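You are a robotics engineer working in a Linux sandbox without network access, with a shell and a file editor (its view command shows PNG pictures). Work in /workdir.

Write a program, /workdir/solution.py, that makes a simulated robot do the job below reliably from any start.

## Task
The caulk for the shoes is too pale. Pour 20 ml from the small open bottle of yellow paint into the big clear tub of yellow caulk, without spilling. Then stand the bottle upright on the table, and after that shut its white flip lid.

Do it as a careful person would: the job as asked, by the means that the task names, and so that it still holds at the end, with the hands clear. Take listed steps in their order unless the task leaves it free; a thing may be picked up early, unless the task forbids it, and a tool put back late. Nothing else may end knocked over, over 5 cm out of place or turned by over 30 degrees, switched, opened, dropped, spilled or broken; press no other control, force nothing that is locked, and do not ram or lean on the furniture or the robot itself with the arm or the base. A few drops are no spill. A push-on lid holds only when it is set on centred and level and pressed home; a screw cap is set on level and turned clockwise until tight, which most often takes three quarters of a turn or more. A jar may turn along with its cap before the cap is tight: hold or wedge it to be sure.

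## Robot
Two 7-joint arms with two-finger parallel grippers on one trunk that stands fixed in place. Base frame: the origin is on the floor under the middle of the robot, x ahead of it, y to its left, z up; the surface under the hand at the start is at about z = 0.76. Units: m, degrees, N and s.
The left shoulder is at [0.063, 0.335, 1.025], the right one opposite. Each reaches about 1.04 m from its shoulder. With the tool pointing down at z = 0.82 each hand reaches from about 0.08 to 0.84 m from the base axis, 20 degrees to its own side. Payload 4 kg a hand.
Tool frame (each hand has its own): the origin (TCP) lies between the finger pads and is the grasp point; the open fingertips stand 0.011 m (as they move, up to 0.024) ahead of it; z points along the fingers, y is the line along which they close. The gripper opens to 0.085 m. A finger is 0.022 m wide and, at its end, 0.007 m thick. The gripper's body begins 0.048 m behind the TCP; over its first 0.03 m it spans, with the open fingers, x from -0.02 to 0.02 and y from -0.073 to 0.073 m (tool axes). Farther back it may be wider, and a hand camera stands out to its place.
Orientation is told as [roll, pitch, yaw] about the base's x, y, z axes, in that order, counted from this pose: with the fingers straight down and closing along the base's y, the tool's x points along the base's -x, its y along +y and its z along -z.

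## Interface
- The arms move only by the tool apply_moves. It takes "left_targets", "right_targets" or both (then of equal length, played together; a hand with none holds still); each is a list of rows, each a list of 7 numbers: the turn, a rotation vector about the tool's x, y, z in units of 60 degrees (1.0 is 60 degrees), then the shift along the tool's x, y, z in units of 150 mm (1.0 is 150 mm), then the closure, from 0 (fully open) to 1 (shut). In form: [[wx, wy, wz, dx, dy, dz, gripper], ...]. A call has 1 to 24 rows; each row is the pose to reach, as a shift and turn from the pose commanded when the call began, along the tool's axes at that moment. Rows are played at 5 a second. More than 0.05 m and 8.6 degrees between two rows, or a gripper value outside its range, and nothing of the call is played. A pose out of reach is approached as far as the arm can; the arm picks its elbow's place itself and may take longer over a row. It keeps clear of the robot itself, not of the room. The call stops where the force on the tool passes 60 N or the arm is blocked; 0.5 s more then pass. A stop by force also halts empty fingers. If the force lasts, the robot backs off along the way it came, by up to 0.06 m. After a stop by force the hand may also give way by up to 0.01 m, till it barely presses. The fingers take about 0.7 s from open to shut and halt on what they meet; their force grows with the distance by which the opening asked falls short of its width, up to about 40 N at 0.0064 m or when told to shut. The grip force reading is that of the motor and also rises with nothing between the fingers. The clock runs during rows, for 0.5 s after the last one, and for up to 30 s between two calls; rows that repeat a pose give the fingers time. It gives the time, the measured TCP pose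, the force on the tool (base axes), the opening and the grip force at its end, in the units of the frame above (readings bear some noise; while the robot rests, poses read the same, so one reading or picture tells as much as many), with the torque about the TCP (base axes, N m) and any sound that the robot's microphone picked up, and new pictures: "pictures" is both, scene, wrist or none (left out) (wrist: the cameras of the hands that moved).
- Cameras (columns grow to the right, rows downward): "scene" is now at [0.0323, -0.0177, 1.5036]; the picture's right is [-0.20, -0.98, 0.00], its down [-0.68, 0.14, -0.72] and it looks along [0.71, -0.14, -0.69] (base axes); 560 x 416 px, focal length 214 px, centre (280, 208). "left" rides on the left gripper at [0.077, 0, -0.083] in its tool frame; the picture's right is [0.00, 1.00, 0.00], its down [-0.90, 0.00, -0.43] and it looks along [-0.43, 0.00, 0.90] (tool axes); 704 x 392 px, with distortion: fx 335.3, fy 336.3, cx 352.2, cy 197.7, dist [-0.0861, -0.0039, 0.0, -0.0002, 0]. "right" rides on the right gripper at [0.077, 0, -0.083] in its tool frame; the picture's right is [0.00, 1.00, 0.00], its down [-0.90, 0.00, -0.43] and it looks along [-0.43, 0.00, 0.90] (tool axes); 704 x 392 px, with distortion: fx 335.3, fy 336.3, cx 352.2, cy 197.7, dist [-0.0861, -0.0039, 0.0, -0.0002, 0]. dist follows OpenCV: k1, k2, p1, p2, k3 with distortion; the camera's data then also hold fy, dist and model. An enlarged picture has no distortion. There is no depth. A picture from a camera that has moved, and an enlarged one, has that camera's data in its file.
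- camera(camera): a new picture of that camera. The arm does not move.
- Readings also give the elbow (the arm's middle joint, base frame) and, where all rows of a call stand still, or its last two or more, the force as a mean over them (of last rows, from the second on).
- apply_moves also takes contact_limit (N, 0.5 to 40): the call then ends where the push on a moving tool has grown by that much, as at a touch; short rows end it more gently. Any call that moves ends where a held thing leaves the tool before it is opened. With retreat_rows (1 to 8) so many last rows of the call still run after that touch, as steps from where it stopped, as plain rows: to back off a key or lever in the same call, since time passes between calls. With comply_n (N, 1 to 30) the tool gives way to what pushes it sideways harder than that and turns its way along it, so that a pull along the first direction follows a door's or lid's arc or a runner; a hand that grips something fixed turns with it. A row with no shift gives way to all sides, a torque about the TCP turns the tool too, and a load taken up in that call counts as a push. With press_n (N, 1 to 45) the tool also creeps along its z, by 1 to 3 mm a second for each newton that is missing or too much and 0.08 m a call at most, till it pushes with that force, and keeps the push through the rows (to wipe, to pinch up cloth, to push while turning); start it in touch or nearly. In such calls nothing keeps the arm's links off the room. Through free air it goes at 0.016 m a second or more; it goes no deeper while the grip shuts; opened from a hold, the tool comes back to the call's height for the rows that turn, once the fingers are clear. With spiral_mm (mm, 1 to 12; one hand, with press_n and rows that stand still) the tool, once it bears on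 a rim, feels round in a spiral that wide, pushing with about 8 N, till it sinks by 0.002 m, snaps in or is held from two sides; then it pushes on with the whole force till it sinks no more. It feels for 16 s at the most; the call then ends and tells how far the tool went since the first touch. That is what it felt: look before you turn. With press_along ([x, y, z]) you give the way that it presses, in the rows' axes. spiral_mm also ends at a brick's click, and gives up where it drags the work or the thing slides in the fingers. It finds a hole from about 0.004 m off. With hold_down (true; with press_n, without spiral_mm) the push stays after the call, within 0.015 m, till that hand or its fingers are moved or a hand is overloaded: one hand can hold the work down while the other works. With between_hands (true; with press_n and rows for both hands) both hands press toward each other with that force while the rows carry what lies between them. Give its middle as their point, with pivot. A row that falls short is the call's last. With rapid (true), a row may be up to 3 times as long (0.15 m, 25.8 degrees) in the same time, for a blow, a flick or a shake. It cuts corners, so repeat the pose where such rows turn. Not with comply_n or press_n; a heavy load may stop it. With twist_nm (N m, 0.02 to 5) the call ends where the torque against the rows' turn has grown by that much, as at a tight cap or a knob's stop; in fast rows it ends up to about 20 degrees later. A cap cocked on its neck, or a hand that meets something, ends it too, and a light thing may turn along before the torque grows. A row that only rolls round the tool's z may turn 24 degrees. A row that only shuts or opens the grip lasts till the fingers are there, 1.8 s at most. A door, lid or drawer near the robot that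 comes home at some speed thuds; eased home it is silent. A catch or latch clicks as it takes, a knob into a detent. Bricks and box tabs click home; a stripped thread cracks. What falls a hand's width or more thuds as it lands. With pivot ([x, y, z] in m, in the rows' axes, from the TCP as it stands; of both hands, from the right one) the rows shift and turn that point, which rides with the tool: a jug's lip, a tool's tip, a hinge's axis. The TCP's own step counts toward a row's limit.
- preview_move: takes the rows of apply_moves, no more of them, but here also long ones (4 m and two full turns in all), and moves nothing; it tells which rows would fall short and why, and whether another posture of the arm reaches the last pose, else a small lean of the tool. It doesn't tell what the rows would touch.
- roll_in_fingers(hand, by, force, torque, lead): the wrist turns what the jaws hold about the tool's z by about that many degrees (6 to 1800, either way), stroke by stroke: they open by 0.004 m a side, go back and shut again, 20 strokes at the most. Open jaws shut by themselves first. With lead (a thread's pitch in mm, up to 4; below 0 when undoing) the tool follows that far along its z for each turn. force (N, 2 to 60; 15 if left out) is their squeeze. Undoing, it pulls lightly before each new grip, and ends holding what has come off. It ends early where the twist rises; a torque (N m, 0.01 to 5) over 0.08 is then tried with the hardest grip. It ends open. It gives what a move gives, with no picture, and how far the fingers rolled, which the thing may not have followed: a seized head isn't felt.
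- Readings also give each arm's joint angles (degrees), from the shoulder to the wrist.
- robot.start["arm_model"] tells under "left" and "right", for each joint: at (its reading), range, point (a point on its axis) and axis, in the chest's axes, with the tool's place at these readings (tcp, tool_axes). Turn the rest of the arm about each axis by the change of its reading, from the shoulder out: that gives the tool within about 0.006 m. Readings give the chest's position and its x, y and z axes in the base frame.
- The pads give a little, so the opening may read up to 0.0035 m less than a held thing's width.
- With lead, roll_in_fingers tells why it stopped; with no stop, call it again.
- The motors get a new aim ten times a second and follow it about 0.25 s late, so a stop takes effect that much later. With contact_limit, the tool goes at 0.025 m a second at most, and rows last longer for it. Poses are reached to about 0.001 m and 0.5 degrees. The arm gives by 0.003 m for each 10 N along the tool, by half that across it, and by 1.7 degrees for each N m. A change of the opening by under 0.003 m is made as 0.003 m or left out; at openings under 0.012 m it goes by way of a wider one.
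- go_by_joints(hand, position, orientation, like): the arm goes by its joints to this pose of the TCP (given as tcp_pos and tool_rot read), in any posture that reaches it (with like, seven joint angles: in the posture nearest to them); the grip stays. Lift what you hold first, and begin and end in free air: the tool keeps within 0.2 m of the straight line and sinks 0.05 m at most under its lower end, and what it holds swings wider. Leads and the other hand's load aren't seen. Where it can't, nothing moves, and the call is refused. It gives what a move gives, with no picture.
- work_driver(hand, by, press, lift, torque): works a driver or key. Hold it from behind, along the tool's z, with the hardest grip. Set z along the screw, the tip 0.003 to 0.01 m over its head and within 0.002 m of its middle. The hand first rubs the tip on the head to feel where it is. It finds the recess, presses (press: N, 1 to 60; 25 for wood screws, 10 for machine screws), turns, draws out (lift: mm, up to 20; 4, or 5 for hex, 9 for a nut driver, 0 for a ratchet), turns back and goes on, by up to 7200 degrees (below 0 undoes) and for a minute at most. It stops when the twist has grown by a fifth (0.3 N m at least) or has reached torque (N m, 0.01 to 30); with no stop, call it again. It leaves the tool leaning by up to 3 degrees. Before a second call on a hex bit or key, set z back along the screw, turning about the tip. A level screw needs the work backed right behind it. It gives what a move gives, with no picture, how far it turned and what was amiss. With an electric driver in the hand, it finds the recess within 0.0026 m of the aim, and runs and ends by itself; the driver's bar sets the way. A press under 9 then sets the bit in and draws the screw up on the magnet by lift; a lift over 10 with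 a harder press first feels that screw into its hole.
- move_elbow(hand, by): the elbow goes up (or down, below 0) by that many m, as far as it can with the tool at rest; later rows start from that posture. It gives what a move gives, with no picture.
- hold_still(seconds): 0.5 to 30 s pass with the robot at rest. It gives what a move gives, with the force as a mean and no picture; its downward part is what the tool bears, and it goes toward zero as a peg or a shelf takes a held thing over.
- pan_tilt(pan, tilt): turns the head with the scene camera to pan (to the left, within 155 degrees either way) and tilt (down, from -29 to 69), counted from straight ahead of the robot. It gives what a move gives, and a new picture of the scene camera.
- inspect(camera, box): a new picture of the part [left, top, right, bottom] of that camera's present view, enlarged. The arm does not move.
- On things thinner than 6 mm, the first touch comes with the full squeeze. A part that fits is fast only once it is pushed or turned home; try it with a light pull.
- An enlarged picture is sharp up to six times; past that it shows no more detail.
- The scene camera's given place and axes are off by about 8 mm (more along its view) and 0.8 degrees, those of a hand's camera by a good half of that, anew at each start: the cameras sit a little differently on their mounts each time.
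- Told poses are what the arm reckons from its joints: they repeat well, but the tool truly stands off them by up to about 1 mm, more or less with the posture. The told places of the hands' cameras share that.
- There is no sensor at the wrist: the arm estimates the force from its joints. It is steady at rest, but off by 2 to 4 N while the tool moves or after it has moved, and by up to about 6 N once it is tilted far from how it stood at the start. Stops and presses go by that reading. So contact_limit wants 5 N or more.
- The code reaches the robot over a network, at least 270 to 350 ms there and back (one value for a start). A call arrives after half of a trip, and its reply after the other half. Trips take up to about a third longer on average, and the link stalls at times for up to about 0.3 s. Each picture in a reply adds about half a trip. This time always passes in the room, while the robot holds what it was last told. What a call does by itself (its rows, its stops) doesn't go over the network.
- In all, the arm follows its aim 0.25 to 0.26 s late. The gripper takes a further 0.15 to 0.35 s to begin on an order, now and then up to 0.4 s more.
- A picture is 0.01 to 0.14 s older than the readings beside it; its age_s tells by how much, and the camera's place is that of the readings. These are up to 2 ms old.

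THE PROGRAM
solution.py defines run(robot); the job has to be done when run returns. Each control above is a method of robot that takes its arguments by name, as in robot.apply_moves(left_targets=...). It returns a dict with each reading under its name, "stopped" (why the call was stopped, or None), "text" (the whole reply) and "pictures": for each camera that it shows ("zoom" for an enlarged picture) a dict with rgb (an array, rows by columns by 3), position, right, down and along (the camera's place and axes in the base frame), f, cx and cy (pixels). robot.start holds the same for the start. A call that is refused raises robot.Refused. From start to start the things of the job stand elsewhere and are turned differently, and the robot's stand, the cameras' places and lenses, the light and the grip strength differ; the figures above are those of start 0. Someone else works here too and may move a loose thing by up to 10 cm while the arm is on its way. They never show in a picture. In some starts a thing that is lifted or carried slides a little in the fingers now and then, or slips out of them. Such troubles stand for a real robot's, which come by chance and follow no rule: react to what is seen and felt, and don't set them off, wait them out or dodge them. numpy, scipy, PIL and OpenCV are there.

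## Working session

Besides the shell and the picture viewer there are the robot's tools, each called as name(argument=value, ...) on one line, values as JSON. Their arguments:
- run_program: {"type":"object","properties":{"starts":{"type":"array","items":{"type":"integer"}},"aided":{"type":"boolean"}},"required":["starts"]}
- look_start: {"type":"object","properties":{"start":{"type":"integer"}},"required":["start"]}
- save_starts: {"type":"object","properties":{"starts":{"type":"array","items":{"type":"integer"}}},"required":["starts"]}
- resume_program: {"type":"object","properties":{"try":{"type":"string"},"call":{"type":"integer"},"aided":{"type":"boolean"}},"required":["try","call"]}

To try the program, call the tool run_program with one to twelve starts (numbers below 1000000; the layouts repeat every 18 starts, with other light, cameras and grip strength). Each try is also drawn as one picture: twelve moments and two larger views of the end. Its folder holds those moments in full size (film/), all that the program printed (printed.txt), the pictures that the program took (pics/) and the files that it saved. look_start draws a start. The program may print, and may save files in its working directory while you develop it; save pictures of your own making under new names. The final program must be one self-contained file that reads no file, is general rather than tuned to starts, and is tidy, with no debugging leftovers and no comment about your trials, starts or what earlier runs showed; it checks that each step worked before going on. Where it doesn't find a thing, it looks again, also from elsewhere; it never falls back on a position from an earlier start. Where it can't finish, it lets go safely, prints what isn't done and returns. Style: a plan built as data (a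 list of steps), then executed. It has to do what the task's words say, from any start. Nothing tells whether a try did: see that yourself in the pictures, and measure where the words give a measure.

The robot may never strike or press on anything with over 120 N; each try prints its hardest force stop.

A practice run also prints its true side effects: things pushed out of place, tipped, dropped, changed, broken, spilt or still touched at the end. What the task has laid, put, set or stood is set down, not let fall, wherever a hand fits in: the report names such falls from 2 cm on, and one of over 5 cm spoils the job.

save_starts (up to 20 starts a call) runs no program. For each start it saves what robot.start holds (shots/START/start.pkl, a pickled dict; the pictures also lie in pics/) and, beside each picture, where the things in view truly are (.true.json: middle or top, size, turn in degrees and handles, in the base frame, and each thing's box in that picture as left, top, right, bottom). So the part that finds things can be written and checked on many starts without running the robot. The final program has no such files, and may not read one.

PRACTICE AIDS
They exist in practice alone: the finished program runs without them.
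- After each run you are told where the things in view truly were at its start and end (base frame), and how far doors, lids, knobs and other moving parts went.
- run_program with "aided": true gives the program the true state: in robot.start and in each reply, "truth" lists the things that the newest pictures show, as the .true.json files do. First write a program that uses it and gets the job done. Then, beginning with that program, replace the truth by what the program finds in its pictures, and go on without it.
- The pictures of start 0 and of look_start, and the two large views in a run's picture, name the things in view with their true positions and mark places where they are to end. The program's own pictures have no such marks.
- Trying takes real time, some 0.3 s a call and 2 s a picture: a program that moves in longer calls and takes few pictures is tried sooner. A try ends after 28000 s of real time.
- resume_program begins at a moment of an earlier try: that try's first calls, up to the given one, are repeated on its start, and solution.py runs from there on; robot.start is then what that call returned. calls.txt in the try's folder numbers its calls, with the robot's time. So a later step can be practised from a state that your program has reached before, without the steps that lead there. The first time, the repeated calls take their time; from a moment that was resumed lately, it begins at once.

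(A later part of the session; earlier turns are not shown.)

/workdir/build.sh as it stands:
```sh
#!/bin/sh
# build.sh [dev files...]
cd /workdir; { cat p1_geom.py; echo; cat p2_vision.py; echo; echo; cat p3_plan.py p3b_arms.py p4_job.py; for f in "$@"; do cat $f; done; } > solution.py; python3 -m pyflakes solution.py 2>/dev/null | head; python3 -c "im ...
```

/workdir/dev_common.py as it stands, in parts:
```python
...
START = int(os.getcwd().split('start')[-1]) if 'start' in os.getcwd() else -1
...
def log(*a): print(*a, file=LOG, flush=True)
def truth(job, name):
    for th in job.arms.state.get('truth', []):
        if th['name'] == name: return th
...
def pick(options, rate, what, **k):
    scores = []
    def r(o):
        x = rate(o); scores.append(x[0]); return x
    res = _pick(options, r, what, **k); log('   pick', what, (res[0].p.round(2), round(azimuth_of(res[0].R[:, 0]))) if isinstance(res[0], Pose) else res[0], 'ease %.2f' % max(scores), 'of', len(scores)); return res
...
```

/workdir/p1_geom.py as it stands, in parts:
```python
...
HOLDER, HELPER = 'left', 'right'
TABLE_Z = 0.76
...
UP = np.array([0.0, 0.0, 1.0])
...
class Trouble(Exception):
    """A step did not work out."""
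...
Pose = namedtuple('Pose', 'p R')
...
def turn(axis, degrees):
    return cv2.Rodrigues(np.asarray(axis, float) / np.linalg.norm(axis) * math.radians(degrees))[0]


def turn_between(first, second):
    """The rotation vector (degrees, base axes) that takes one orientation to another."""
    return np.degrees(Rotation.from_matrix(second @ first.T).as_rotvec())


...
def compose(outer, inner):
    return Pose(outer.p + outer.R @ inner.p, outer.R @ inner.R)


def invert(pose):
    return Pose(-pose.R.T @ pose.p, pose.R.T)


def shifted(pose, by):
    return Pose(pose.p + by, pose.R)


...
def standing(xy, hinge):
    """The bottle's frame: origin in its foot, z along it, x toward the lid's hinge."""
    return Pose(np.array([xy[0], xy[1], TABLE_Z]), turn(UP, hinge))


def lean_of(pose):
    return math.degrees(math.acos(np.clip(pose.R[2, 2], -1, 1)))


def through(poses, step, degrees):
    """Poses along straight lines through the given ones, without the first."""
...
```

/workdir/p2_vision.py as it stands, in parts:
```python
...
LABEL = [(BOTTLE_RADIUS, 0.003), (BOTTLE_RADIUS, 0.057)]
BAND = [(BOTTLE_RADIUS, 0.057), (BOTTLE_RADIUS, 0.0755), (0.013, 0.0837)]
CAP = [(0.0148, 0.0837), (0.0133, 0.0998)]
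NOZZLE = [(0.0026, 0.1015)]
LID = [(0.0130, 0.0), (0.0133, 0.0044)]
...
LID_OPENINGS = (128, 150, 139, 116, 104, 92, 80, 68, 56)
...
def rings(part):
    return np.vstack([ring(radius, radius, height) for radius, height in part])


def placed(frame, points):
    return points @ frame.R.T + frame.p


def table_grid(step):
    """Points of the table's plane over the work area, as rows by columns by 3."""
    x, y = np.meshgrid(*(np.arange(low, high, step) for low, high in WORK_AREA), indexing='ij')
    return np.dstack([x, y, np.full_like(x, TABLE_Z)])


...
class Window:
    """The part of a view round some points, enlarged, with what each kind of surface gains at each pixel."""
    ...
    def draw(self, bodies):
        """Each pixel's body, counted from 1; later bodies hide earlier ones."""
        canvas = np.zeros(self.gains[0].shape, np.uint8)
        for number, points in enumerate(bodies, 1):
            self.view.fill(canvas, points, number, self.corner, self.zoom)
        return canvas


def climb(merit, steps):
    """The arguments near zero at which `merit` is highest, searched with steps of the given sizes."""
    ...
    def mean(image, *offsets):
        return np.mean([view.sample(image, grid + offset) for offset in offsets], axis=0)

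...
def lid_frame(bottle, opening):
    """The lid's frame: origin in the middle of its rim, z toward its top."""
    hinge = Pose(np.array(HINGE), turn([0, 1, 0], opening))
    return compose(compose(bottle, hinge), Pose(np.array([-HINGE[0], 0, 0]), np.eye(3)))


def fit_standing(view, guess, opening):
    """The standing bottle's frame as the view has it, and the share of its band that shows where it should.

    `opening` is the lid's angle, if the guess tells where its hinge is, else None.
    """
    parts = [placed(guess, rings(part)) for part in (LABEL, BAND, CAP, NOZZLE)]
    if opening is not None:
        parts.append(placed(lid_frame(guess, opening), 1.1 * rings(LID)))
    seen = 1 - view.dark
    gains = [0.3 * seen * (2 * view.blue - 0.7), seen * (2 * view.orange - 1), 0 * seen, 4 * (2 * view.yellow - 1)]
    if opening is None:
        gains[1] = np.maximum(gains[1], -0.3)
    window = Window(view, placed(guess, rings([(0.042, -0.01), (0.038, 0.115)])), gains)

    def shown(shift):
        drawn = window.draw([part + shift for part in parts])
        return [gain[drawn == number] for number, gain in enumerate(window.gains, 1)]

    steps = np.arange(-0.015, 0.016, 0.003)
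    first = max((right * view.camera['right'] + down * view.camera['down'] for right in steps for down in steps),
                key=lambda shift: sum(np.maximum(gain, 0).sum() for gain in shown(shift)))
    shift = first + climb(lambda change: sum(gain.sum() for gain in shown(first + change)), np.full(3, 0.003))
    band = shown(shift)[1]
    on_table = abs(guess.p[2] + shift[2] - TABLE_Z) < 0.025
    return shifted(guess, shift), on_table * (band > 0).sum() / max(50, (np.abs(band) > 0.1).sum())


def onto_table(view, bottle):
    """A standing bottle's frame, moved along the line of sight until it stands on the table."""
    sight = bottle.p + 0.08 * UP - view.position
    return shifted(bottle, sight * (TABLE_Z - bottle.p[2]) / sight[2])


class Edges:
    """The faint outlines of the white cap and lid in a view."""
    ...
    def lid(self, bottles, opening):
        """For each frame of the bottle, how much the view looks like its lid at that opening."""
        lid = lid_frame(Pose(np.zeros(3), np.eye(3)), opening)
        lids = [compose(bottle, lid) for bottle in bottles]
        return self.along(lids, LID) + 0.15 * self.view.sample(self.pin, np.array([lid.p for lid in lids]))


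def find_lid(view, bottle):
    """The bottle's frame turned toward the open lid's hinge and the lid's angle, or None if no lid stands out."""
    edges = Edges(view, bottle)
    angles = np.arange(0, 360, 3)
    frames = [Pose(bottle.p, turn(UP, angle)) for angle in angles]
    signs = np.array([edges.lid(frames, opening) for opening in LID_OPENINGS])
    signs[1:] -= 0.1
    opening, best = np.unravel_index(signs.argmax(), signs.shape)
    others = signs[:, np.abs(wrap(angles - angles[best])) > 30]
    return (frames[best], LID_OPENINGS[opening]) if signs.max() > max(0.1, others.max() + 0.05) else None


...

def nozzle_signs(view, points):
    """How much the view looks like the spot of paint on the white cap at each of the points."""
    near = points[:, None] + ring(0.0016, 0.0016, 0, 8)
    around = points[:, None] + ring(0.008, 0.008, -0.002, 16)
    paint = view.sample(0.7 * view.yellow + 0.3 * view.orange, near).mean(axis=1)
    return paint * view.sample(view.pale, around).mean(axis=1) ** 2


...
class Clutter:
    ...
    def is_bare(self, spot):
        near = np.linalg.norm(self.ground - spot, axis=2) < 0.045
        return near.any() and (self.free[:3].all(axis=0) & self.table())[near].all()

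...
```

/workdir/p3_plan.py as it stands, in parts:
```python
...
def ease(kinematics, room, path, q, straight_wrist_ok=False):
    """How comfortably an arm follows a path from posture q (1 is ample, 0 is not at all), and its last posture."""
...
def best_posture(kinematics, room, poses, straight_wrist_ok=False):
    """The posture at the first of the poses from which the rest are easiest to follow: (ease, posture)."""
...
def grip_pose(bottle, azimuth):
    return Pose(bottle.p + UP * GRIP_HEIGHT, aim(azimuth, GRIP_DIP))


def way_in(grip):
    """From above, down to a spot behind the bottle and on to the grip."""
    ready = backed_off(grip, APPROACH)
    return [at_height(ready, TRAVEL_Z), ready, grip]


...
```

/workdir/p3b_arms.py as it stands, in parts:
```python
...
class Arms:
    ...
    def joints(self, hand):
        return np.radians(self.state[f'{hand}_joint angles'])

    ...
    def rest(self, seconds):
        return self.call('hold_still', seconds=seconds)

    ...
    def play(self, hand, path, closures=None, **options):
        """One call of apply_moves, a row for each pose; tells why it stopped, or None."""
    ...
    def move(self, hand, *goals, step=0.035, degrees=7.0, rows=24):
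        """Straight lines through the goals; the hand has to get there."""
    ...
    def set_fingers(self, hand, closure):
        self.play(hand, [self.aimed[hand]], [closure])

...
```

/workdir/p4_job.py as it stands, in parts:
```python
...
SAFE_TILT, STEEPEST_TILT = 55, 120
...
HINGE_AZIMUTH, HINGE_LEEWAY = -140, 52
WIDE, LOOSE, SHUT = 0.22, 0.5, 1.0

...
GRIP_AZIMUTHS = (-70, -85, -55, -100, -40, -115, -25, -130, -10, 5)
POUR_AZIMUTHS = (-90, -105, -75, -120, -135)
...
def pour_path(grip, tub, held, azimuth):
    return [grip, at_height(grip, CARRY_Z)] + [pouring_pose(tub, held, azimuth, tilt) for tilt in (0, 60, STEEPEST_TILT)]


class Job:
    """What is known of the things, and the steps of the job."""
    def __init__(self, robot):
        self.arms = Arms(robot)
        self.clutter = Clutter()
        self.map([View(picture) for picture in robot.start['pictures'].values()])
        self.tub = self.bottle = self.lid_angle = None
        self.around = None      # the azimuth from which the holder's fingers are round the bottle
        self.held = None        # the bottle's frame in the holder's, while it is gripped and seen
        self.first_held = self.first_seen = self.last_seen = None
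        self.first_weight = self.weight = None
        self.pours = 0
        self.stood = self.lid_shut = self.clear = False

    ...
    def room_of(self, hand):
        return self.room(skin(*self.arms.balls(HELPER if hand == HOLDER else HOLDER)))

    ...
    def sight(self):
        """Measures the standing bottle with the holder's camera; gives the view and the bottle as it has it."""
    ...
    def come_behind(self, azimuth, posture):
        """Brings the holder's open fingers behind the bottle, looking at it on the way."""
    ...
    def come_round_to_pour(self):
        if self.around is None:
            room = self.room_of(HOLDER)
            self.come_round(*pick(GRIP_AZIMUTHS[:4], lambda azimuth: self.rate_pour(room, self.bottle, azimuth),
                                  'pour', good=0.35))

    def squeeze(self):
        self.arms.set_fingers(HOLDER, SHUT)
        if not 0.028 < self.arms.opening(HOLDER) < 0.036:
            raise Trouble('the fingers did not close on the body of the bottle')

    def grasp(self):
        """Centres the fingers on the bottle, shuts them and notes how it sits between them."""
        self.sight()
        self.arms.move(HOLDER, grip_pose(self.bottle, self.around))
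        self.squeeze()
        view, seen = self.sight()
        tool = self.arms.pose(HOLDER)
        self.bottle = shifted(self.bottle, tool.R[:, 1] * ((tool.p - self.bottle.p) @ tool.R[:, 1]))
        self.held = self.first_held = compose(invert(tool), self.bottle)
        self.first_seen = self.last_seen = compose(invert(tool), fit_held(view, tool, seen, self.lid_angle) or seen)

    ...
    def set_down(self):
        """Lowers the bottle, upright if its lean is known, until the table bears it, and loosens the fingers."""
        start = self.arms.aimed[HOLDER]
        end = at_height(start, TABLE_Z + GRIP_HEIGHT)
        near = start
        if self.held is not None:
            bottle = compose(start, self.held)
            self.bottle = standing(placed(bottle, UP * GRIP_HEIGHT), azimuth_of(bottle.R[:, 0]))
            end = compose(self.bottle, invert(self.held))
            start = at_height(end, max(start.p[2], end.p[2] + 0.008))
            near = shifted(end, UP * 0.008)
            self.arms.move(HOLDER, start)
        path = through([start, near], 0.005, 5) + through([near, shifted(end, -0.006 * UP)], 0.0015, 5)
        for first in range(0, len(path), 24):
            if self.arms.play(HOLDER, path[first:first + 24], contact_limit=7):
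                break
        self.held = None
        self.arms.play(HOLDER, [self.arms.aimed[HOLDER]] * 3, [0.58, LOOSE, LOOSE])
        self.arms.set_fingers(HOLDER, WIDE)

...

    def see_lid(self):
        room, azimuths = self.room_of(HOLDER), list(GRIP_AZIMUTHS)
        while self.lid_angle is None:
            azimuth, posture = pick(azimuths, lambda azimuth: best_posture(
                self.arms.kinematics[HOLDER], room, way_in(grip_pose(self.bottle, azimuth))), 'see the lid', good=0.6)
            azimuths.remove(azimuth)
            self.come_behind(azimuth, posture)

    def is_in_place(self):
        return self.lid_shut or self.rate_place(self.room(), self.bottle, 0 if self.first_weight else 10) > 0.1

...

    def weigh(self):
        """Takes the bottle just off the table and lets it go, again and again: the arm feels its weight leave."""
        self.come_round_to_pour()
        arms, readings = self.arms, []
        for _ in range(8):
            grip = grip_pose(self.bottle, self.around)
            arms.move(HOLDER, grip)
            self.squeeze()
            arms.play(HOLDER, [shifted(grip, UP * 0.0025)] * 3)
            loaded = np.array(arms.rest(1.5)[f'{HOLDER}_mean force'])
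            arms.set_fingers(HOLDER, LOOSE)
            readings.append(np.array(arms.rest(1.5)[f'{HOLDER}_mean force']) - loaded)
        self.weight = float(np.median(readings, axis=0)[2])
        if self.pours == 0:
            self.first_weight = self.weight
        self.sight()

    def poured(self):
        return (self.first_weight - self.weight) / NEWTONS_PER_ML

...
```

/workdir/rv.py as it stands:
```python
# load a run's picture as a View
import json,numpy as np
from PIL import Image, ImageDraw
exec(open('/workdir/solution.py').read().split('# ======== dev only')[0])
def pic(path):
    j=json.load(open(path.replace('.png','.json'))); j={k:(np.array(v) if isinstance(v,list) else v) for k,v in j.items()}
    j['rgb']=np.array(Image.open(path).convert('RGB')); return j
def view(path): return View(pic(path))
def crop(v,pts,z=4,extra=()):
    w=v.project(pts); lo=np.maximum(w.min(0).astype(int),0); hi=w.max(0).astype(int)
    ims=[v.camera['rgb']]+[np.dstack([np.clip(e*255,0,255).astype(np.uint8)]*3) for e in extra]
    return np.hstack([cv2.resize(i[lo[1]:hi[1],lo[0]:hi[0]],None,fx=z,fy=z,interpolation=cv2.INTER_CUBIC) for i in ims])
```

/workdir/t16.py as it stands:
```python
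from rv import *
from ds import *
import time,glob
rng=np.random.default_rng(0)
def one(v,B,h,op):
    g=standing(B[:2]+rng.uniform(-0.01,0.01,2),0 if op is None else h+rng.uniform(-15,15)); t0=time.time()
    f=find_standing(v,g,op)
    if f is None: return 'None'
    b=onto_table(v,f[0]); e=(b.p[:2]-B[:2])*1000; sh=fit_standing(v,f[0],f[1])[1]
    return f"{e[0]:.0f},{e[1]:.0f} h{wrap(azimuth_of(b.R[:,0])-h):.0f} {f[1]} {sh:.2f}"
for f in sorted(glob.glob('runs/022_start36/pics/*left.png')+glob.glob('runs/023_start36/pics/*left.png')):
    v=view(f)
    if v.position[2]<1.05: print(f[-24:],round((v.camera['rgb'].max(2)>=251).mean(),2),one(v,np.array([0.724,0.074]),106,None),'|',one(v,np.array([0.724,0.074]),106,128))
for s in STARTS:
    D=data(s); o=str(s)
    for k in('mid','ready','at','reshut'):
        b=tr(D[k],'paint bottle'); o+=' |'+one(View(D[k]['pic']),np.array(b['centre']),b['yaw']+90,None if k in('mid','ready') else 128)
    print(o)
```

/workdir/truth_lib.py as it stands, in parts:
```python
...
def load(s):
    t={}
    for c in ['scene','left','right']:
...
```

```bash
cd /workdir && python3 - <<'E'
s=open('p2_vision.py').read()
old=s[s.index("def fit_standing("):s.index("def onto_table")]
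new='''def fit_standing(view, guess, opening):
    """The standing bottle's frame as the view has it, and the share of its band that shows where it should."""
    parts = [placed(guess, rings(part)) for part in (LABEL, BAND, CAP, NOZZLE)]
    parts.append(placed(lid_frame(guess, opening), 1.1 * rings(LID)))
    seen, white = 1 - view.dark, -0.5 * view.orange
    gains = [0.3 * seen * (2 * view.blue - 0.7), seen * (2 * view.orange - 1), white, 4 * (2 * view.yellow - 1), white]
    window = Window(view, placed(guess, rings([(0.042, -0.01), (0.038, 0.115)])), gains)

    def shown(shift):
        drawn = window.draw([part + shift for part in parts])
        return [gain[drawn == number] for number, gain in enumerate(window.gains, 1)]

    def merit(shift):
        gains = shown(shift)
        return sum(gain.sum() for gain in gains) + 0.5 * np.maximum(gains[1], 0).sum()

    steps = np.arange(-0.015, 0.016, 0.003)
    first = max((right * view.camera['right'] + down * view.camera['down'] for right in steps for down in steps), key=merit)
    shift = first + climb(lambda change: merit(first + change), np.full(3, 0.003))
    band = shown(shift)[1]
    on_table = abs(guess.p[2] + shift[2] - TABLE_Z) < 0.025
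    return shifted(guess, shift), on_table * (band > 0).sum() / max(50, (np.abs(band) > 0.1).sum())


'''
s=s.replace(old,new)
old=s[s.index("def find_lid("):s.index("def nozzle_signs")]
new='''def fit_lid(view, guess, opening):
    """The bottle's frame turned toward a hinge near the guessed one, the lid's angle and how plainly the lid shows."""
    edges = Edges(view, guess)
    frames = [Pose(guess.p, turn(UP, angle) @ guess.R) for angle in range(-33, 34, 3)]
    signs = np.array([edges.lid(frames, angle) - 0.1 * (angle != opening) for angle in LID_OPENINGS])
    angle, frame = np.unravel_index(signs.argmax(), signs.shape)
    return frames[frame], LID_OPENINGS[angle], signs.max()


def find_standing(view, guess, opening):
    """The frame of the bottle that stands near the guess, and its lid's angle; or None.

    The frame lies a little off the table, by the camera's error.  An angle of None says that the
    hinge's side is not known.
    """
    fits = []
    for hinge in range(0, 360, 45) if opening is None else [0]:
        angle = LID_OPENINGS[0] if opening is None else opening
        frame, share = fit_standing(view, Pose(guess.p, turn(UP, hinge) @ guess.R), angle)
        sign = 0
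        if angle > 0:
            turned, found, sign = fit_lid(view, frame, angle)
            if sign > 0.1:
                angle = found
                frame, share = fit_standing(view, turned, angle)
        fits.append((sign + share, share, frame, angle))
    merit, share, frame, angle = max(fits, key=lambda fit: fit[0])
    rivals = [fit[0] for fit in fits if np.linalg.norm(turn_between(fit[2].R, frame.R)) > 35]
    if opening is None and merit < max(share + 0.15, max(rivals) + 0.07):
        angle = None
    return (frame, angle) if share > 0.55 else None


'''
s=s.replace(old,new)
open('p2_vision.py','w').write(s)
s=open('t16.py').read()
s=s.replace("sh=fit_standing(v,f[0],f[1])[1]","sh=fit_standing(v,f[0],f[1] or 128)[1]")
open('t16.py','w').write(s)
E
./build.sh dev_common.py dev_nopour.py; time python3 t16.py; nproc
```

```text
tart36/pics/014_left.png 0.64 4,1 h2 128 0.68 | 4,1 h3 128 0.69
tart36/pics/031_left.png 0.49 4,1 h2 128 0.73 | 4,1 h13 128 0.68
tart36/pics/048_left.png 0.41 3,1 h2 128 0.80 | 3,0 h1 128 0.78
tart36/pics/065_left.png 0.29 3,1 h-1 128 0.74 | 4,0 h1 128 0.76
tart36/pics/082_left.png 0.64 3,1 h2 128 0.75 | 3,1 h3 128 0.76
tart36/pics/097_left.png 0.56 3,1 h-1 128 0.72 | 4,1 h5 128 0.69
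tart36/pics/113_left.png 0.52 4,0 h-1 128 0.69 | 4,0 h4 128 0.68
tart36/pics/129_left.png 0.63 4,0 h-1 None 0.64 | 3,1 h2 128 0.68
tart36/pics/016_left.png 0.43 3,1 h2 128 0.77 | 3,1 h3 128 0.78
tart36/pics/017_left.png 0.25 4,0 h2 128 0.78 | 3,1 h4 128 0.80
tart36/pics/018_left.png 0.18 3,1 h2 128 0.80 | 3,1 h4 128 0.79
tart36/pics/019_left.png 0.07 3,1 h2 128 0.79 | 4,1 h2 128 0.77
tart36/pics/020_left.png 0.59 3,1 h2 128 0.72 | 4,0 h3 128 0.70
tart36/pics/021_left.png 0.05 3,1 h2 128 0.76 | 4,1 h3 128 0.76
tart36/pics/022_left.png 0.28 3,1 h2 128 0.81 | 4,0 h-0 128 0.74
tart36/pics/023_left.png 0.44 4,1 h2 128 0.72 | 3,0 h2 128 0.74
tart36/pics/024_left.png 0.55 3,1 h2 128 0.71 | 4,1 h3 128 0.69
tart36/pics/025_left.png 0.63 3,1 h2 128 0.73 | 3,1 h4 128 0.73
tart36/pics/028_left.png 0.0 3,1 h2 128 0.80 | 3,1 h5 128 0.77
tart36/pics/031_left.png 0.44 3,1 h2 128 0.76 | 3,1 h4 128 0.78
tart36/pics/033_left.png 0.64 3,1 h2 128 0.73 | 4,1 h-1 128 0.68
tart36/pics/036_left.png 0.38 3,1 h2 128 0.78 | 3,1 h4 128 0.79
tart36/pics/038_left.png 0.55 3,1 h5 128 0.69 | 3,1 h2 128 0.70
tart36/pics/041_left.png 0.24 4,0 h2 128 0.77 | 3,1 h2 128 0.80
tart36/pics/045_left.png 0.04 4,1 h5 None 0.74 | 4,1 h2 128 0.77
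tart36/pics/046_left.png 0.47 3,1 h2 128 0.72 | 3,1 h3 128 0.71
18 |-2,-1 h2 None 0.93 |-2,-4 h2 128 0.95 |-3,1 h1 128 0.97 |-4,0 h2 128 0.98
19 |-0,-4 h0 128 0.97 |-0,-4 h0 128 0.96 |None |-0,-5 h1 139 0.81
21 |3,-5 h0 128 0.98 |3,-4 h3 128 0.98 |3,-6 h1 128 0.84 |3,-6 h-7 128 0.94
22 |1,0 h4 128 0.97 |2,-2 h4 128 0.96 |2,2 h-1 128 0.86 |1,1 h3 128 0.85
23 |-4,-4 h-3 128 0.96 |-4,-5 h0 128 0.97 |-4,-4 h2 139 0.81 |-4,-4 h1 139 0.83
24 |-2,2 h4 128 0.97 |-2,3 h1 128 0.97 |-1,1 h-0 128 0.83 |-2,1 h2 128 0.84
25 |-4,0 h0 139 0.96 |-4,-1 h0 128 0.92 |-5,-0 h3 128 0.77 |-5,-0 h-0 128 0.80
26 |4,-0 h-1 128 0.96 |4,1 h-4 139 0.95 |4,-1 h2 128 0.92 |4,-2 h1 128 0.95
27 |3,0 h0 128 0.95 |3,-0 h0 128 0.94 |3,1 h2 128 0.89 |None
31 |0,-2 h1 128 0.98 |1,-3 h1 128 0.98 |0,-1 h-0 139 0.86 |-0,-1 h4 139 0.89
32 |-1,-6 h12 128 0.86 |-2,-6 h-3 128 0.90 |-2,-4 h3 128 0.98 |-2,-4 h3 128 0.99
33 |8,0 h3 128 0.97 |8,1 h0 128 0.96 |7,-1 h-1 128 0.80 |6,-1 h1 128 0.81
2
real	0m57.383s
user	0m57.254s
sys	0m0.131s
```

```bash
cd /workdir && python3 - <<'E'
s=open('p4_job.py').read()
old=s[s.index("    def see_lid("):s.index("    def is_in_place")]
new='''    def see_lid(self):
        """One close look at the bottle, each time from another side."""
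        room = self.room_of(HOLDER)
        azimuth, posture = pick(sorted(GRIP_AZIMUTHS, key=self.lid_looks.count), lambda azimuth: best_posture(
            self.arms.kinematics[HOLDER], room, way_in(grip_pose(self.bottle, azimuth))), 'see the lid', good=0.6)
        self.lid_looks.append(azimuth)
        self.come_behind(azimuth, posture)

'''
s=s.replace(old,new).replace("        self.around = None      #","        self.lid_looks = []\n        self.around = None      #")
open('p4_job.py','w').write(s)
E
./build.sh dev_common.py dev_nopour.py
```

```text
(no output)
```

run_program(starts=[36], aided=true)

```text
start 36: the program ran to its end; ended at 545 s after 354 calls; force stops 0; side effects: none; picture: runs/024_start36/film.png
truly, at the start (base frame, m): paint bottle middle [0.724, 0.074, 0.811], turned 16.0 degrees; ice cream tub middle [0.473, -0.16, 0.828], turned 104.0 degrees; craft table top [0.76, -0.025, 0.76], turned -90.0 degrees; flip lid middle [0.717, 0.099, 0.872], turned to 128.0 degrees (shut 0.0, open 150.0); plastic spatula middle [0.67, -0.233, 0.764], turned 27.0 degrees
truly, at the end (base frame, m): paint bottle middle [0.552, 0.09, 0.811], turned 103.0 degrees; ice cream tub middle [0.473, -0.16, 0.828], turned 104.0 degrees; craft table top [0.76, -0.025, 0.76], turned -90.0 degrees; flip lid middle [0.552, 0.091, 0.865], turned to -0.0 degrees (shut 0.0, open 150.0); gun trigger middle [0.693, 0.315, 0.779], turned to -0.0 degrees (shut 0.0, open 42.0); caulking gun middle [0.751, 0.285, 0.782], turned -43.0 degrees; plunger rod middle [0.712, 0.373, 0.789], slid to 0.1072 (shut 0.0, open 0.2); release tab middle [0.693, 0.389, 0.789], turned to -0.0 degrees (shut 0.0, open 10.0); half-used caulk cartridge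 middle [0.834, 0.255, 0.788], turned -44.0 degrees
truly, parts that move: flip lid turns from 0 (shut) to 150 (open) degrees: 128 at the start, -0 to 128.6 on the way, -0 at the end; shoe strap turns from -58 (shut) to 70 (open) degrees: -58 at the start, -58 to -58 on the way, -58 at the end; release tab turns from 0 (shut) to 10 (open) degrees: -0 at the start, -0 to -0 on the way, -0 at the end; plunger rod slides from 0 (shut) to 200 (open) mm: 107.2 at the start, 107.2 to 107.2 on the way, 107.2 at the end; gun trigger turns from 0 (shut) to 42 (open) degrees: -0 at the start, -0 to -0 on the way, -0 at the end
Poured 0.0 ml by weight; the bottle stands with its lid shut.
```

```bash
cd /workdir && cat runs/024_start36/log.txt; cat > w1.py <<'E'
import pickle,sys,glob,numpy as np
np.set_printoptions(linewidth=200,suppress=True,precision=3)
for f in sys.argv[1:]:
    R=pickle.load(open(f,'rb')); print(f)
    for v in sorted(set(r[0] for r in R)):
        X=[r for r in R if r[0]==v]
        d=np.array([np.mean(r[2],0)-np.mean(r[1],0) for r in X])
        print(v,'dz',d[:,2],'med %.3f'%np.median(d[:,2]),'dx',d[:,0].round(2),'dy',d[:,1].round(2))
        print('   within sd',np.mean([np.std(np.array(r[k])[:,2],ddof=1) for r in X for k in(1,2)]).round(3),'dpos mm',np.array([(r[4]-r[3])[2]*1000 for r in X]))
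E
python3 w1.py runs/024_start36/weigh.pkl
```

```text
survey t 0-32 wall 109 cpu 0.7 bottle [0.728 0.072] 0 None true ([0.724, 0.074, 0.811], 106.0, 0) around None w None
   pick see the lid -70 ease 1.00 of 1
see_lid t 32-43 wall 54 cpu 2.4 bottle [0.727 0.075] 102 128 true ([0.724, 0.074, 0.811], 106.0, 0) around None w None
   pick work on the bottle (array([0.54, 0.1 , 0.76]), -155) ease 0.31 of 5
   pick carry the bottle to a clear spot (-85, 5) ease 0.88 of 1
   grip t 80.4 z 0.8276 (array([0.592, 0.093, 0.82 ]), 4) ([0.587, 0.094, 0.824], 0) 0.0316
bring t 43-97 wall 246 cpu 9.5 bottle [0.538 0.103] -162 128 true ([0.539, 0.1, 0.811], -156.0, 0) around None w None
   pick pour -100 ease 0.34 of 4
weigh t 97-417 wall 657 cpu 3.4 bottle [0.548 0.092] -165 139 true ([0.546, 0.093, 0.811], -167.0, 0) around -100 w 0.58
   pick watch the tub 70 ease 1.00 of 1
   pick pour -120 ease 0.33 of 5
   grip t 452.4 z 0.9901 (array([ 0.471, -0.151,  0.988]), 2) ([0.473, -0.15, 0.986], 4) 0.03
pour t 417-470 wall 116 cpu 6.4 bottle [0.551 0.09 ] -165 139 true ([0.549, 0.091, 0.811], -167.0, 0) around -100 w 0.58
stand t 470-476 wall 8 cpu 0.2 bottle [0.551 0.091] -168 128 true ([0.549, 0.091, 0.811], -167.0, 0) around None w 0.58
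shut_lid t 476-536 wall 84 cpu 1.5 bottle [0.551 0.089] -165 0 true ([0.552, 0.09, 0.811], -167.0, 0) around -100 w 0.58
clear_hands t 536-544 wall 10 cpu 0.1 bottle [0.554 0.09 ] -165 0 true ([0.552, 0.09, 0.811], -167.0, 0) around None w 0.58
runs/024_start36/weigh.pkl
A dz [0.57  0.532 0.587 0.53  0.61  0.553] med 0.561 dx [-0.01 -0.01  0.02  0.04 -0.03  0.04] dy [ 0.02 -0.    0.   -0.01 -0.02  0.01]
   within sd 0.011 dpos mm [ 0.  -0.1  0.   0.   0.  -0.1]
B dz [0.597 0.562 0.53  0.585 0.615 0.495] med 0.574 dx [0.02 0.   0.02 0.03 0.03 0.01] dy [ 0.   -0.01 -0.03 -0.01  0.03 -0.02]
   within sd 0.013 dpos mm [0.  0.  0.  0.1 0.  0. ]
C dz [0.568 0.63  0.55  0.612 0.56  0.57 ] med 0.569 dx [ 0.06 -0.    0.02  0.03 -0.   -0.01] dy [-0.09  0.04 -0.08  0.   -0.    0.02]
   within sd 0.012 dpos mm [ 0.  -0.1  0.   0.   0.   0. ]
```

View /workdir/runs/024_start36/film.png

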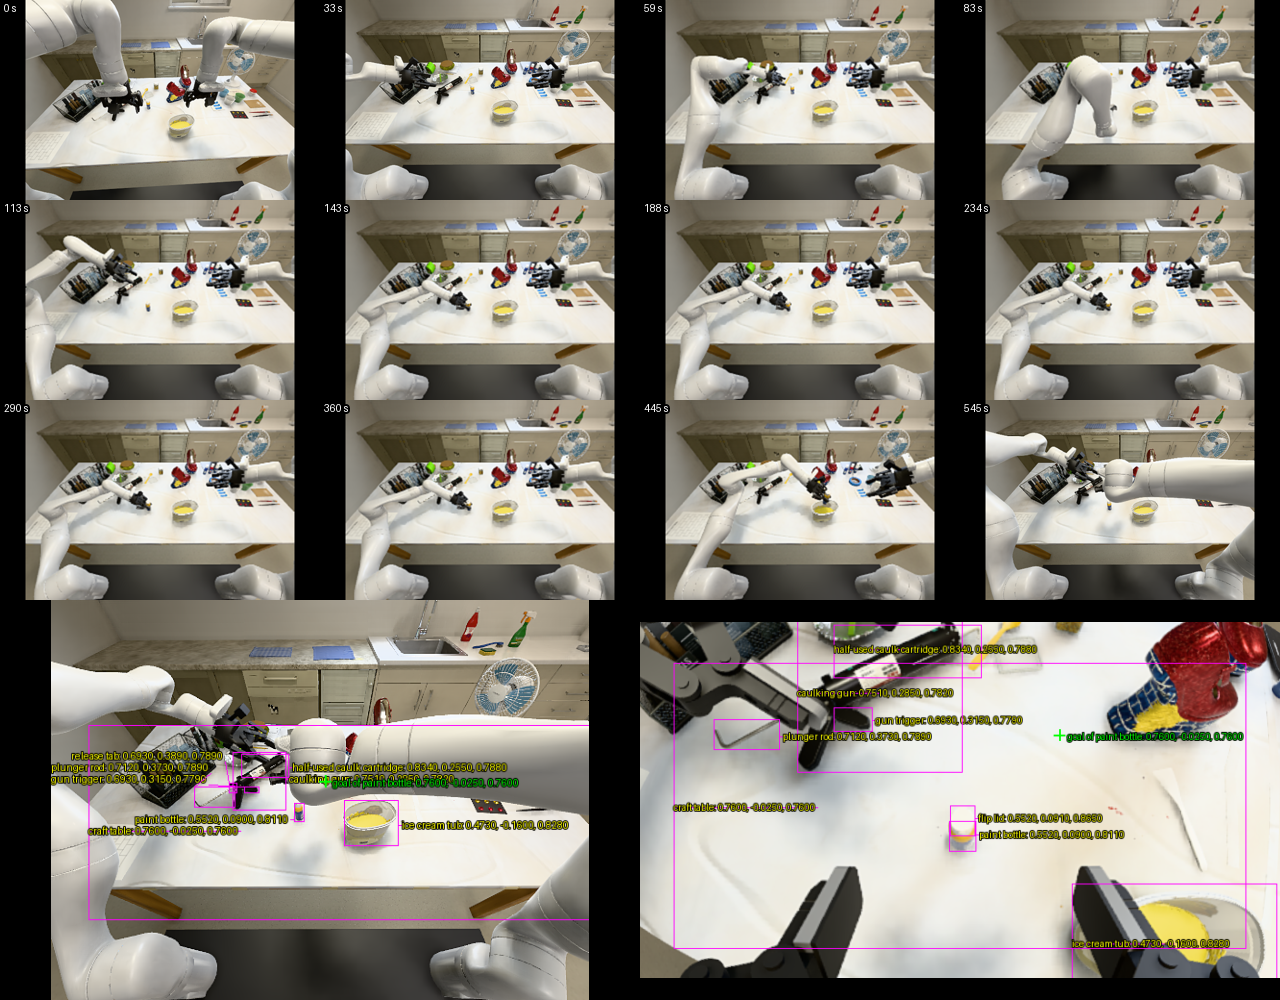

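```bash
cd /workdir && python3 - <<'E'
import pickle,numpy as np
np.set_printoptions(linewidth=220,suppress=True,precision=3)
R=pickle.load(open('runs/024_start36/weigh.pkl','rb'))
for r in R: print(r[0],np.array(r[1])[:,2],np.array(r[2])[:,2],'|',np.array(r[1])[:,0],np.array(r[2])[:,0])
E
sed -n 60,85p runs/024_start36/calls.txt
```

```text
A [1.35 1.34 1.33 1.33] [1.9  1.92 1.91 1.9 ] | [0.67 0.67 0.7  0.71] [0.69 0.67 0.68 0.66]
A [1.45 1.46 1.46 1.46] [1.98 1.99 1.99 2.  ] | [0.78 0.8  0.82 0.82] [0.77 0.79 0.81 0.79]
A [0.62 0.63 0.64 0.64] [1.21 1.22 1.23 1.22] | [1.39 1.37 1.36 1.35] [1.37 1.39 1.39 1.4 ]
A [0.6  0.59 0.59 0.59] [1.12 1.12 1.12 1.13] | [1.33 1.33 1.33 1.35] [1.36 1.37 1.37 1.38]
A [1.54 1.54 1.53 1.56] [2.14 2.14 2.16 2.17] | [1.11 1.11 1.11 1.11] [1.09 1.07 1.06 1.08]
A [0.8  0.81 0.77 0.77] [1.36 1.35 1.33 1.32] | [0.77 0.78 0.79 0.79] [0.82 0.82 0.82 0.84]
B [0.54 0.54 0.52 0.51] [1.12 1.11 1.12 1.15] | [1.43 1.44 1.43 1.42] [1.46 1.47 1.44 1.45]
B [0.35 0.36 0.35 0.36] [0.92 0.91 0.92 0.92] | [1.51 1.52 1.51 1.53] [1.5  1.52 1.53 1.54]
B [0.12 0.12 0.11 0.11] [0.64 0.64 0.65 0.65] | [0.39 0.37 0.38 0.39] [0.38 0.41 0.42 0.41]
B [1.24 1.26 1.27 1.27] [1.84 1.85 1.85 1.84] | [1.86 1.87 1.84 1.81] [1.85 1.87 1.89 1.9 ]
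B [0.72 0.74 0.75 0.75] [1.37 1.36 1.36 1.33] | [3.03 3.05 3.05 3.08] [3.08 3.09 3.07 3.08]
B [1.79 1.79 1.77 1.73] [2.28 2.27 2.27 2.24] | [1.13 1.14 1.15 1.15] [1.16 1.15 1.15 1.15]
C [2.63 2.64 2.63 2.63] [3.2  3.21 3.19 3.2 ] | [2.06 2.09 2.07 2.11] [2.14 2.14 2.13 2.17]
C [0.63 0.65 0.66 0.65] [1.28 1.29 1.28 1.26] | [1.96 1.95 1.94 1.95] [1.93 1.95 1.95 1.96]
C [0.9  0.92 0.9  0.91] [1.48 1.46 1.44 1.45] | [1.24 1.25 1.26 1.28] [1.27 1.27 1.28 1.28]
C [2.23 2.23 2.24 2.28] [2.87 2.86 2.85 2.85] | [1.74 1.76 1.78 1.78] [1.78 1.79 1.8  1.81]
C [1.35 1.36 1.35 1.35] [1.91 1.9  1.91 1.93] | [2.31 2.3  2.29 2.28] [2.27 2.3  2.29 2.31]
C [2.47 2.46 2.46 2.44] [3.01 3.02 3.04 3.04] | [1.28 1.26 1.26 1.25] [1.26 1.25 1.24 1.25]
60 97.9 s camera
61 102.7 s apply_moves
62 113.0 s go_by_joints
63 114.0 s apply_moves
64 115.9 s apply_moves
65 116.3 s camera
66 118.0 s apply_moves
67 118.3 s camera
68 118.8 s camera
69 121.1 s apply_moves
70 121.5 s camera
71 123.4 s apply_moves
72 124.4 s apply_moves
73 126.0 s apply_moves
74 127.1 s apply_moves
75 128.4 s hold_still
76 129.7 s hold_still
77 131.0 s hold_still
78 132.3 s hold_still
79 133.8 s apply_moves
80 135.2 s hold_still
81 136.7 s hold_still
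82 138.0 s hold_still
83 139.3 s hold_still
84 140.4 s apply_moves
85 141.8 s apply_moves
```

```bash
cd /workdir && ls runs | tr '\n' ' '; echo; for f in e3.py e4.py e5.py; do echo "== $f"; grep -v '^$' $f | tail -32; done | cut -c1-190; cat exp.json
```

```text
002_start1 003_start0 004_start0 005_start0 006_start0 007_start0 008_start0 009_start0 010_start0 011_start0 012_start0 013_start0 014_start0 015_start0 015_start1 015_start10 015_start2 016_start0 017_start0 018_start6 019_start18 019_start19 019_start21 019_start22 019_start23 019_start24 019_start25 019_start26 019_start27 019_start31 019_start32 019_start33 020_start24 021_start36 021_start38 021_start39 021_start40 021_start43 021_start44 021_start45 021_start46 021_start49 021_start50 022_start36 023_start36 024_start36 
== e3.py
def run(robot):
    b = Bot(robot)
    T = np.array([0.473, -0.16, 0.99])
    p, R = b.pose('left')
    lip = R.T @ np.array([0, 0, 0.047])
    R = aim(-40, 25)
    def at(t):
        Q = rot(heading(-40), t) @ R
        return T - Q @ lip + [0, 0, max(0, 90 - t) * 0.0006], Q
    b.move('left', p + [0, 0, 0.04])
    b.move('left', *at(75))
    pic = robot.camera(camera='right')['pictures']['right']
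    c = project(pic, [0.473, -0.16, 0.83])[0]
    box = [int(c[0] - 70), int(c[1] - 60), int(c[0] + 70), int(c[1] + 18)]
    robot.inspect(camera='right', box=box)
    for t in [84, 88, 92, 96, 100, 110, 130]:
        b.move('left', *at(t), turn=2.5)
        try: r = robot.hold_still(seconds=10)
        except robot.Refused as e: print("REF", e)
        robot.inspect(camera='right', box=box)
== e4.py
def run(robot):
    import json, time
    q = json.load(open('/workdir/exp.json')); e = q.pop(0); json.dump(q, open('/workdir/exp.json', 'w'))
    b = Bot(robot)
    T = np.array([0.58, -0.02, 0.90])
    p, R = b.pose('left')
    lip = R.T @ np.array([0, 0, 0.047]); ax = R.T @ UP
    R = aim(-40, 25)
    def at(t):
        Q = rot(heading(-40), t) @ R
        return T - Q @ lip + [0, 0, max(0, 90 - t) * 0.0006], Q
    def go(t, turn, **kw):
        b.play('left', b.line(b.pose('left'), at(t), turn=turn), **kw)
        return math.degrees(math.acos((b.pose('left')[1] @ ax)[2]))
    b.play('left', b.line(b.pose('left'), (np.array([0.6, 0.0, 0.97]), R)))
    go(70, 7); go(78, 2)
    t0 = b.last['time_s']; w = time.time()
    out = [round(go(e[0], 2), 1), round(b.last['time_s'] - t0, 1)]
    for i in range(e[1]):
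        r = robot.hold_still(seconds=1.0); out.append(r['left_mean force'][2])
        if e[2]: robot.camera(camera='left')
    t1 = r['time_s'] if e[1] else b.last['time_s']
    go(70, 7)
    print(e, out, 'T', round(t1 - t0, 1), 'wall', round(time.time() - w))
    go(0, 7)
== e5.py
def run(robot):
    import json, time
    b = Bot(robot)
    B = np.array(truth(robot.start, 'paint bottle')['centre'])
    R = aim(-35, 28)
    G = np.array([B[0], B[1], 0.76 + 0.055])
    b.joints('left', G - R[:, 2] * 0.10 + [0, 0, 0.1], R, like=[10, 60, -20, 100, -20, -60, 40])
    b.play('left', b.line(b.pose('left'), (G - R[:, 2] * 0.08, R)), grip=0.4)
    b.play('left', b.line(b.pose('left'), (G, R), step=0.02))
    log = {'rest': [], 'cyc': []}
    def F(s):
        r = robot.hold_still(seconds=s); b.last = r
        return [r['time_s']] + r['left_mean force']
    for i in range(40): log['rest'].append(F(0.5))
    for i in range(8):
        b.squeeze('left', 1.0)
        b.play('left', [(G + [0, 0, 0.002], R)])
        z = b.pose('left')[0][2]
        c = [F(0.5) for k in range(4)]
        r = b.squeeze('left', 0.5)
        d = [F(0.5) for k in range(4)]
        log['cyc'].append((z, c, d))
        b.play('left', [(G, R)])
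    json.dump(log, open('log.json', 'w'))
    print([round(np.mean(d, 0)[3] - np.mean(c, 0)[3], 3).item() for z, c, d in log['cyc']])
[]
```

```bash
cd /workdir && cat > f1.py <<'E'
import numpy as np,math
from scipy.optimize import least_squares
def sim(V,ts,tilts,R,H,rim,k,n):
    g=np.linspace(-1,1,41); x,y,z=np.meshgrid(g,g,(np.arange(40)+.5)/40); m=x*x+y*y<1; x,z=x[m]*R,z[m]*H
    tot=math.pi*R*R*H*1e6; V0=V; cache={}
    T=np.arange(0,ts[-1],0.05)
    for t in np.interp(T,ts,tilts):
        t=round(t,1)
        if t<70: continue
        a=math.radians(t)
        if t not in cache: cache[t]=np.sort(z*math.cos(a)+x*math.sin(a))[::50]
        h=cache[t]; lev=np.interp(V/tot,np.linspace(0,1,len(h)),h)
        head=lev-(0.102*math.cos(a)-rim*math.sin(a))
        V=max(0,V-0.05*k*(max(head,0)*100)**n)
    return V0-V
def prof(t,hold): r=(t-78)/10; return [0,r,r+hold,r+hold+(t-70)/35],[78,t,t,70]
D=[(92,1.0,9),(92,7,17),(92,39.5,24),(86,23,10),(100,23.5,33)]
def res(p): return [sim(38.5,*prof(t,h),0.0148,*p)-v for t,h,v in D]+[(p[0]-0.08)*50,(p[3]-1.5)*0.5]
r=least_squares(res,[0.08,0.004,5,1.5],diff_step=0.03,x_scale=[.01,.001,1,.3]); print(r.x,np.round(r.fun,1))
for hold in(1,2,3):
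  print('hold',hold)
  for V in(30,34,38,42,46):
    print(V,[round(sim(V,[0,1.6,1.6+hold,3.2+hold],[55,t,t,55],0.0148,*r.x),1) for t in(95,100,105,110,115,120)])
E
python3 f1.py
```

```text
[1.16153347e-01 8.51626108e-03 1.07503508e+01 3.10303786e+00] [-0.8  1.   0.9 -1.3 -0.   1.8  0.8]
hold 1
30 [np.float64(7.1), np.float64(14.0), np.float64(18.2), np.float64(20.3), np.float64(21.4), np.float64(21.9)]
34 [np.float64(9.6), np.float64(17.3), np.float64(22.0), np.float64(24.2), np.float64(25.3), np.float64(25.9)]
38 [np.float64(12.3), np.float64(20.8), np.float64(25.8), np.float64(28.1), np.float64(29.3), np.float64(29.8)]
42 [np.float64(15.4), np.float64(24.4), np.float64(29.6), np.float64(32.0), np.float64(33.2), np.float64(33.8)]
46 [np.float64(18.5), np.float64(28.0), np.float64(33.5), np.float64(36.0), np.float64(37.2), np.float64(37.8)]
hold 2
30 [np.float64(10.1), np.float64(17.4), np.float64(20.7), np.float64(22.2), np.float64(22.8), np.float64(23.0)]
34 [np.float64(13.2), np.float64(21.0), np.float64(24.6), np.float64(26.1), np.float64(26.8), np.float64(27.0)]
38 [np.float64(16.4), np.float64(24.8), np.float64(28.5), np.float64(30.1), np.float64(30.7), np.float64(31.0)]
42 [np.float64(19.9), np.float64(28.6), np.float64(32.4), np.float64(34.0), np.float64(34.7), np.float64(35.0)]
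46 [np.float64(23.4), np.float64(32.4), np.float64(36.4), np.float64(38.0), np.float64(38.7), np.float64(39.0)]
hold 3
30 [np.float64(12.1), np.float64(19.2), np.float64(22.0), np.float64(23.1), np.float64(23.5), np.float64(23.6)]
34 [np.float64(15.5), np.float64(23.0), np.float64(25.9), np.float64(27.0), np.float64(27.5), np.float64(27.6)]
38 [np.float64(19.0), np.float64(26.9), np.float64(29.9), np.float64(31.0), np.float64(31.5), np.float64(31.6)]
42 [np.float64(22.6), np.float64(30.7), np.float64(33.8), np.float64(35.0), np.float64(35.5), np.float64(35.6)]
46 [np.float64(26.3), np.float64(34.7), np.float64(37.8), np.float64(39.0), np.float64(39.5), np.float64(39.6)]
```

```bash
cd /workdir && python3 - <<'E'
s=open('p4_job.py').read()
old=s[s.index("    def weigh("):s.index("    def poured(")]
new='''    def feel_weight(self, grip):
        """Takes the bottle just off the table and lets it go: the change of the force (x, y, z) as its weight leaves."""
        arms = self.arms
        arms.play(HOLDER, [grip, grip, shifted(grip, UP * 0.0025)], [LOOSE, SHUT, SHUT])
        self.check_opening()
        loaded = np.array(arms.rest(0.5)[f'{HOLDER}_mean force'])
        arms.set_fingers(HOLDER, LOOSE)
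        return arms.rest(0.5)[f'{HOLDER}_mean force'] - loaded

    def weigh(self):
        """The mean of many readings, without those that stray or that a jolt of the arm has spoilt."""
        self.come_round_to_pour()
        readings = []
        for _ in range(4):
            grip = grip_pose(self.bottle, self.around)
            self.arms.move(HOLDER, grip)
            readings += [self.feel_weight(grip) for _ in range(8)]
            self.sight()
            good = [z for x, y, z in readings if math.hypot(x, y) < 0.15 and abs(z - np.median(readings, axis=0)[2]) < 0.08]
            if len(good) >= 13:
                self.weight = float(np.mean(good))
                self.first_weight = self.first_weight if self.pours else self.weight
                return
        raise Trouble('the readings of the weight do not agree')

'''
s=s.replace(old,new)
s=s.replace('''    def squeeze(self):
        self.arms.set_fingers(HOLDER, SHUT)
        if not''','''    def check_opening(self):
        if not''').replace("        self.squeeze()\n        view, seen","        self.arms.set_fingers(HOLDER, SHUT)\n        self.check_opening()\n        view, seen")
s=s.replace("WIDE, LOOSE, SHUT = 0.22, 0.5, 1.0","WIDE, LOOSE, SHUT = 0.22, 0.54, 1.0").replace("[0.58, LOOSE, LOOSE]","[0.59, LOOSE, LOOSE]")
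open('p4_job.py','w').write(s)
E
cat > dev_cal.py <<'E'
# pour on the bare table, one dip with given (tilt, hold)
CAL = json.load(open('/workdir/cal.json')).get(str(START))
FAKE = []
_pp = pouring_pose
def pouring_pose(tub, held, azimuth, tilt):
    return _pp(FAKE[0] if FAKE else tub, held, azimuth, tilt)
_pour = Job.pour
def pour(self):
    room = self.room_of(HOLDER); grip = grip_pose(self.bottle, self.around); held = compose(invert(grip), self.bottle)
    spots = [p for p in table_grid(0.04).reshape(-1, 3) if 0.38 < p[0] < 0.68 and -0.2 < p[1] < 0.2 and np.linalg.norm(p - self.tub.p) > 0.17 and np.linalg.norm(p - self.bottle.p) > 0.12 and self.clutter.is_bare(p)]
    spots.sort(key=lambda p: math.dist(p[:2], (0.5, -0.1)))
    def rate(p):
        FAKE[:] = [standing(p, 0)]
        return max(ease(self.arms.kinematics[HOLDER], room, through(pour_path(grip, self.tub, held, az), 0.04, 10), self.arms.joints(HOLDER))[0] for az in POUR_AZIMUTHS), None
    FAKE[:] = [standing(pick(spots, rate, 'fake', good=0.2, least=0.06)[0], 0)]
    _pour(self)
Job.pour = pour
def dip(self, azimuth):
    tilt, hold = CAL
    upright, safe, steep = (pouring_pose(self.tub, self.held, azimuth, angle) for angle in (0, SAFE_TILT, tilt))
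    down = [pouring_pose(self.tub, self.held, azimuth, angle) for angle in np.linspace(SAFE_TILT, tilt, 9)]
    self.arms.move(HOLDER, safe)
    self.pours, self.weight = 3, None
    t0 = self.arms.state['time_s']; q0 = self.arms.state['left_joint angles']
    st = self.arms.play(HOLDER, down[1:] + [steep] * hold + down[-2::-1])
    log('   DIP', CAL, 'took %.2f' % (self.arms.state['time_s'] - t0), st, q0, 'lean', round(lean_of(compose(invert(self.first_held), self.held)), 1))
    self.arms.move(HOLDER, safe, upright, degrees=8, rows=8)
Job.dip = dip
E
cat >> dev_common.py <<'E'
_fw = Job.feel_weight
def feel_weight(self, grip):
    r = _fw(self, grip); print('W', self.pours, *np.round(r, 2), file=WLOG, flush=True); return r
WLOG = open('weigh.txt', 'w')
Job.feel_weight = feel_weight
_rec = Job.recover
def recover(self):
    try: _rec(self)
    except Trouble as e:
        log('   RECOVER FAILED', e); raise
    finally:
        t = truth(self, 'paint bottle'); log('   recovered t', self.arms.state['time_s'], t and (t['centre'], t['tilt']))
Job.recover = recover
E
python3 - <<'E'
import json
S=[37,38,39,40,41,42,43,44,45,46,49,50]
P=[(96,5),(99,5),(102,5),(105,5),(102,1),(106,1),(110,1),(114,1),(118,1),(122,1),(92,1),(97,1)]
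json.dump({str(s):p for s,p in zip(S,P)},open('/workdir/cal.json','w'))
E
./build.sh dev_common.py dev_cal.py
```

```text
(no output)
```

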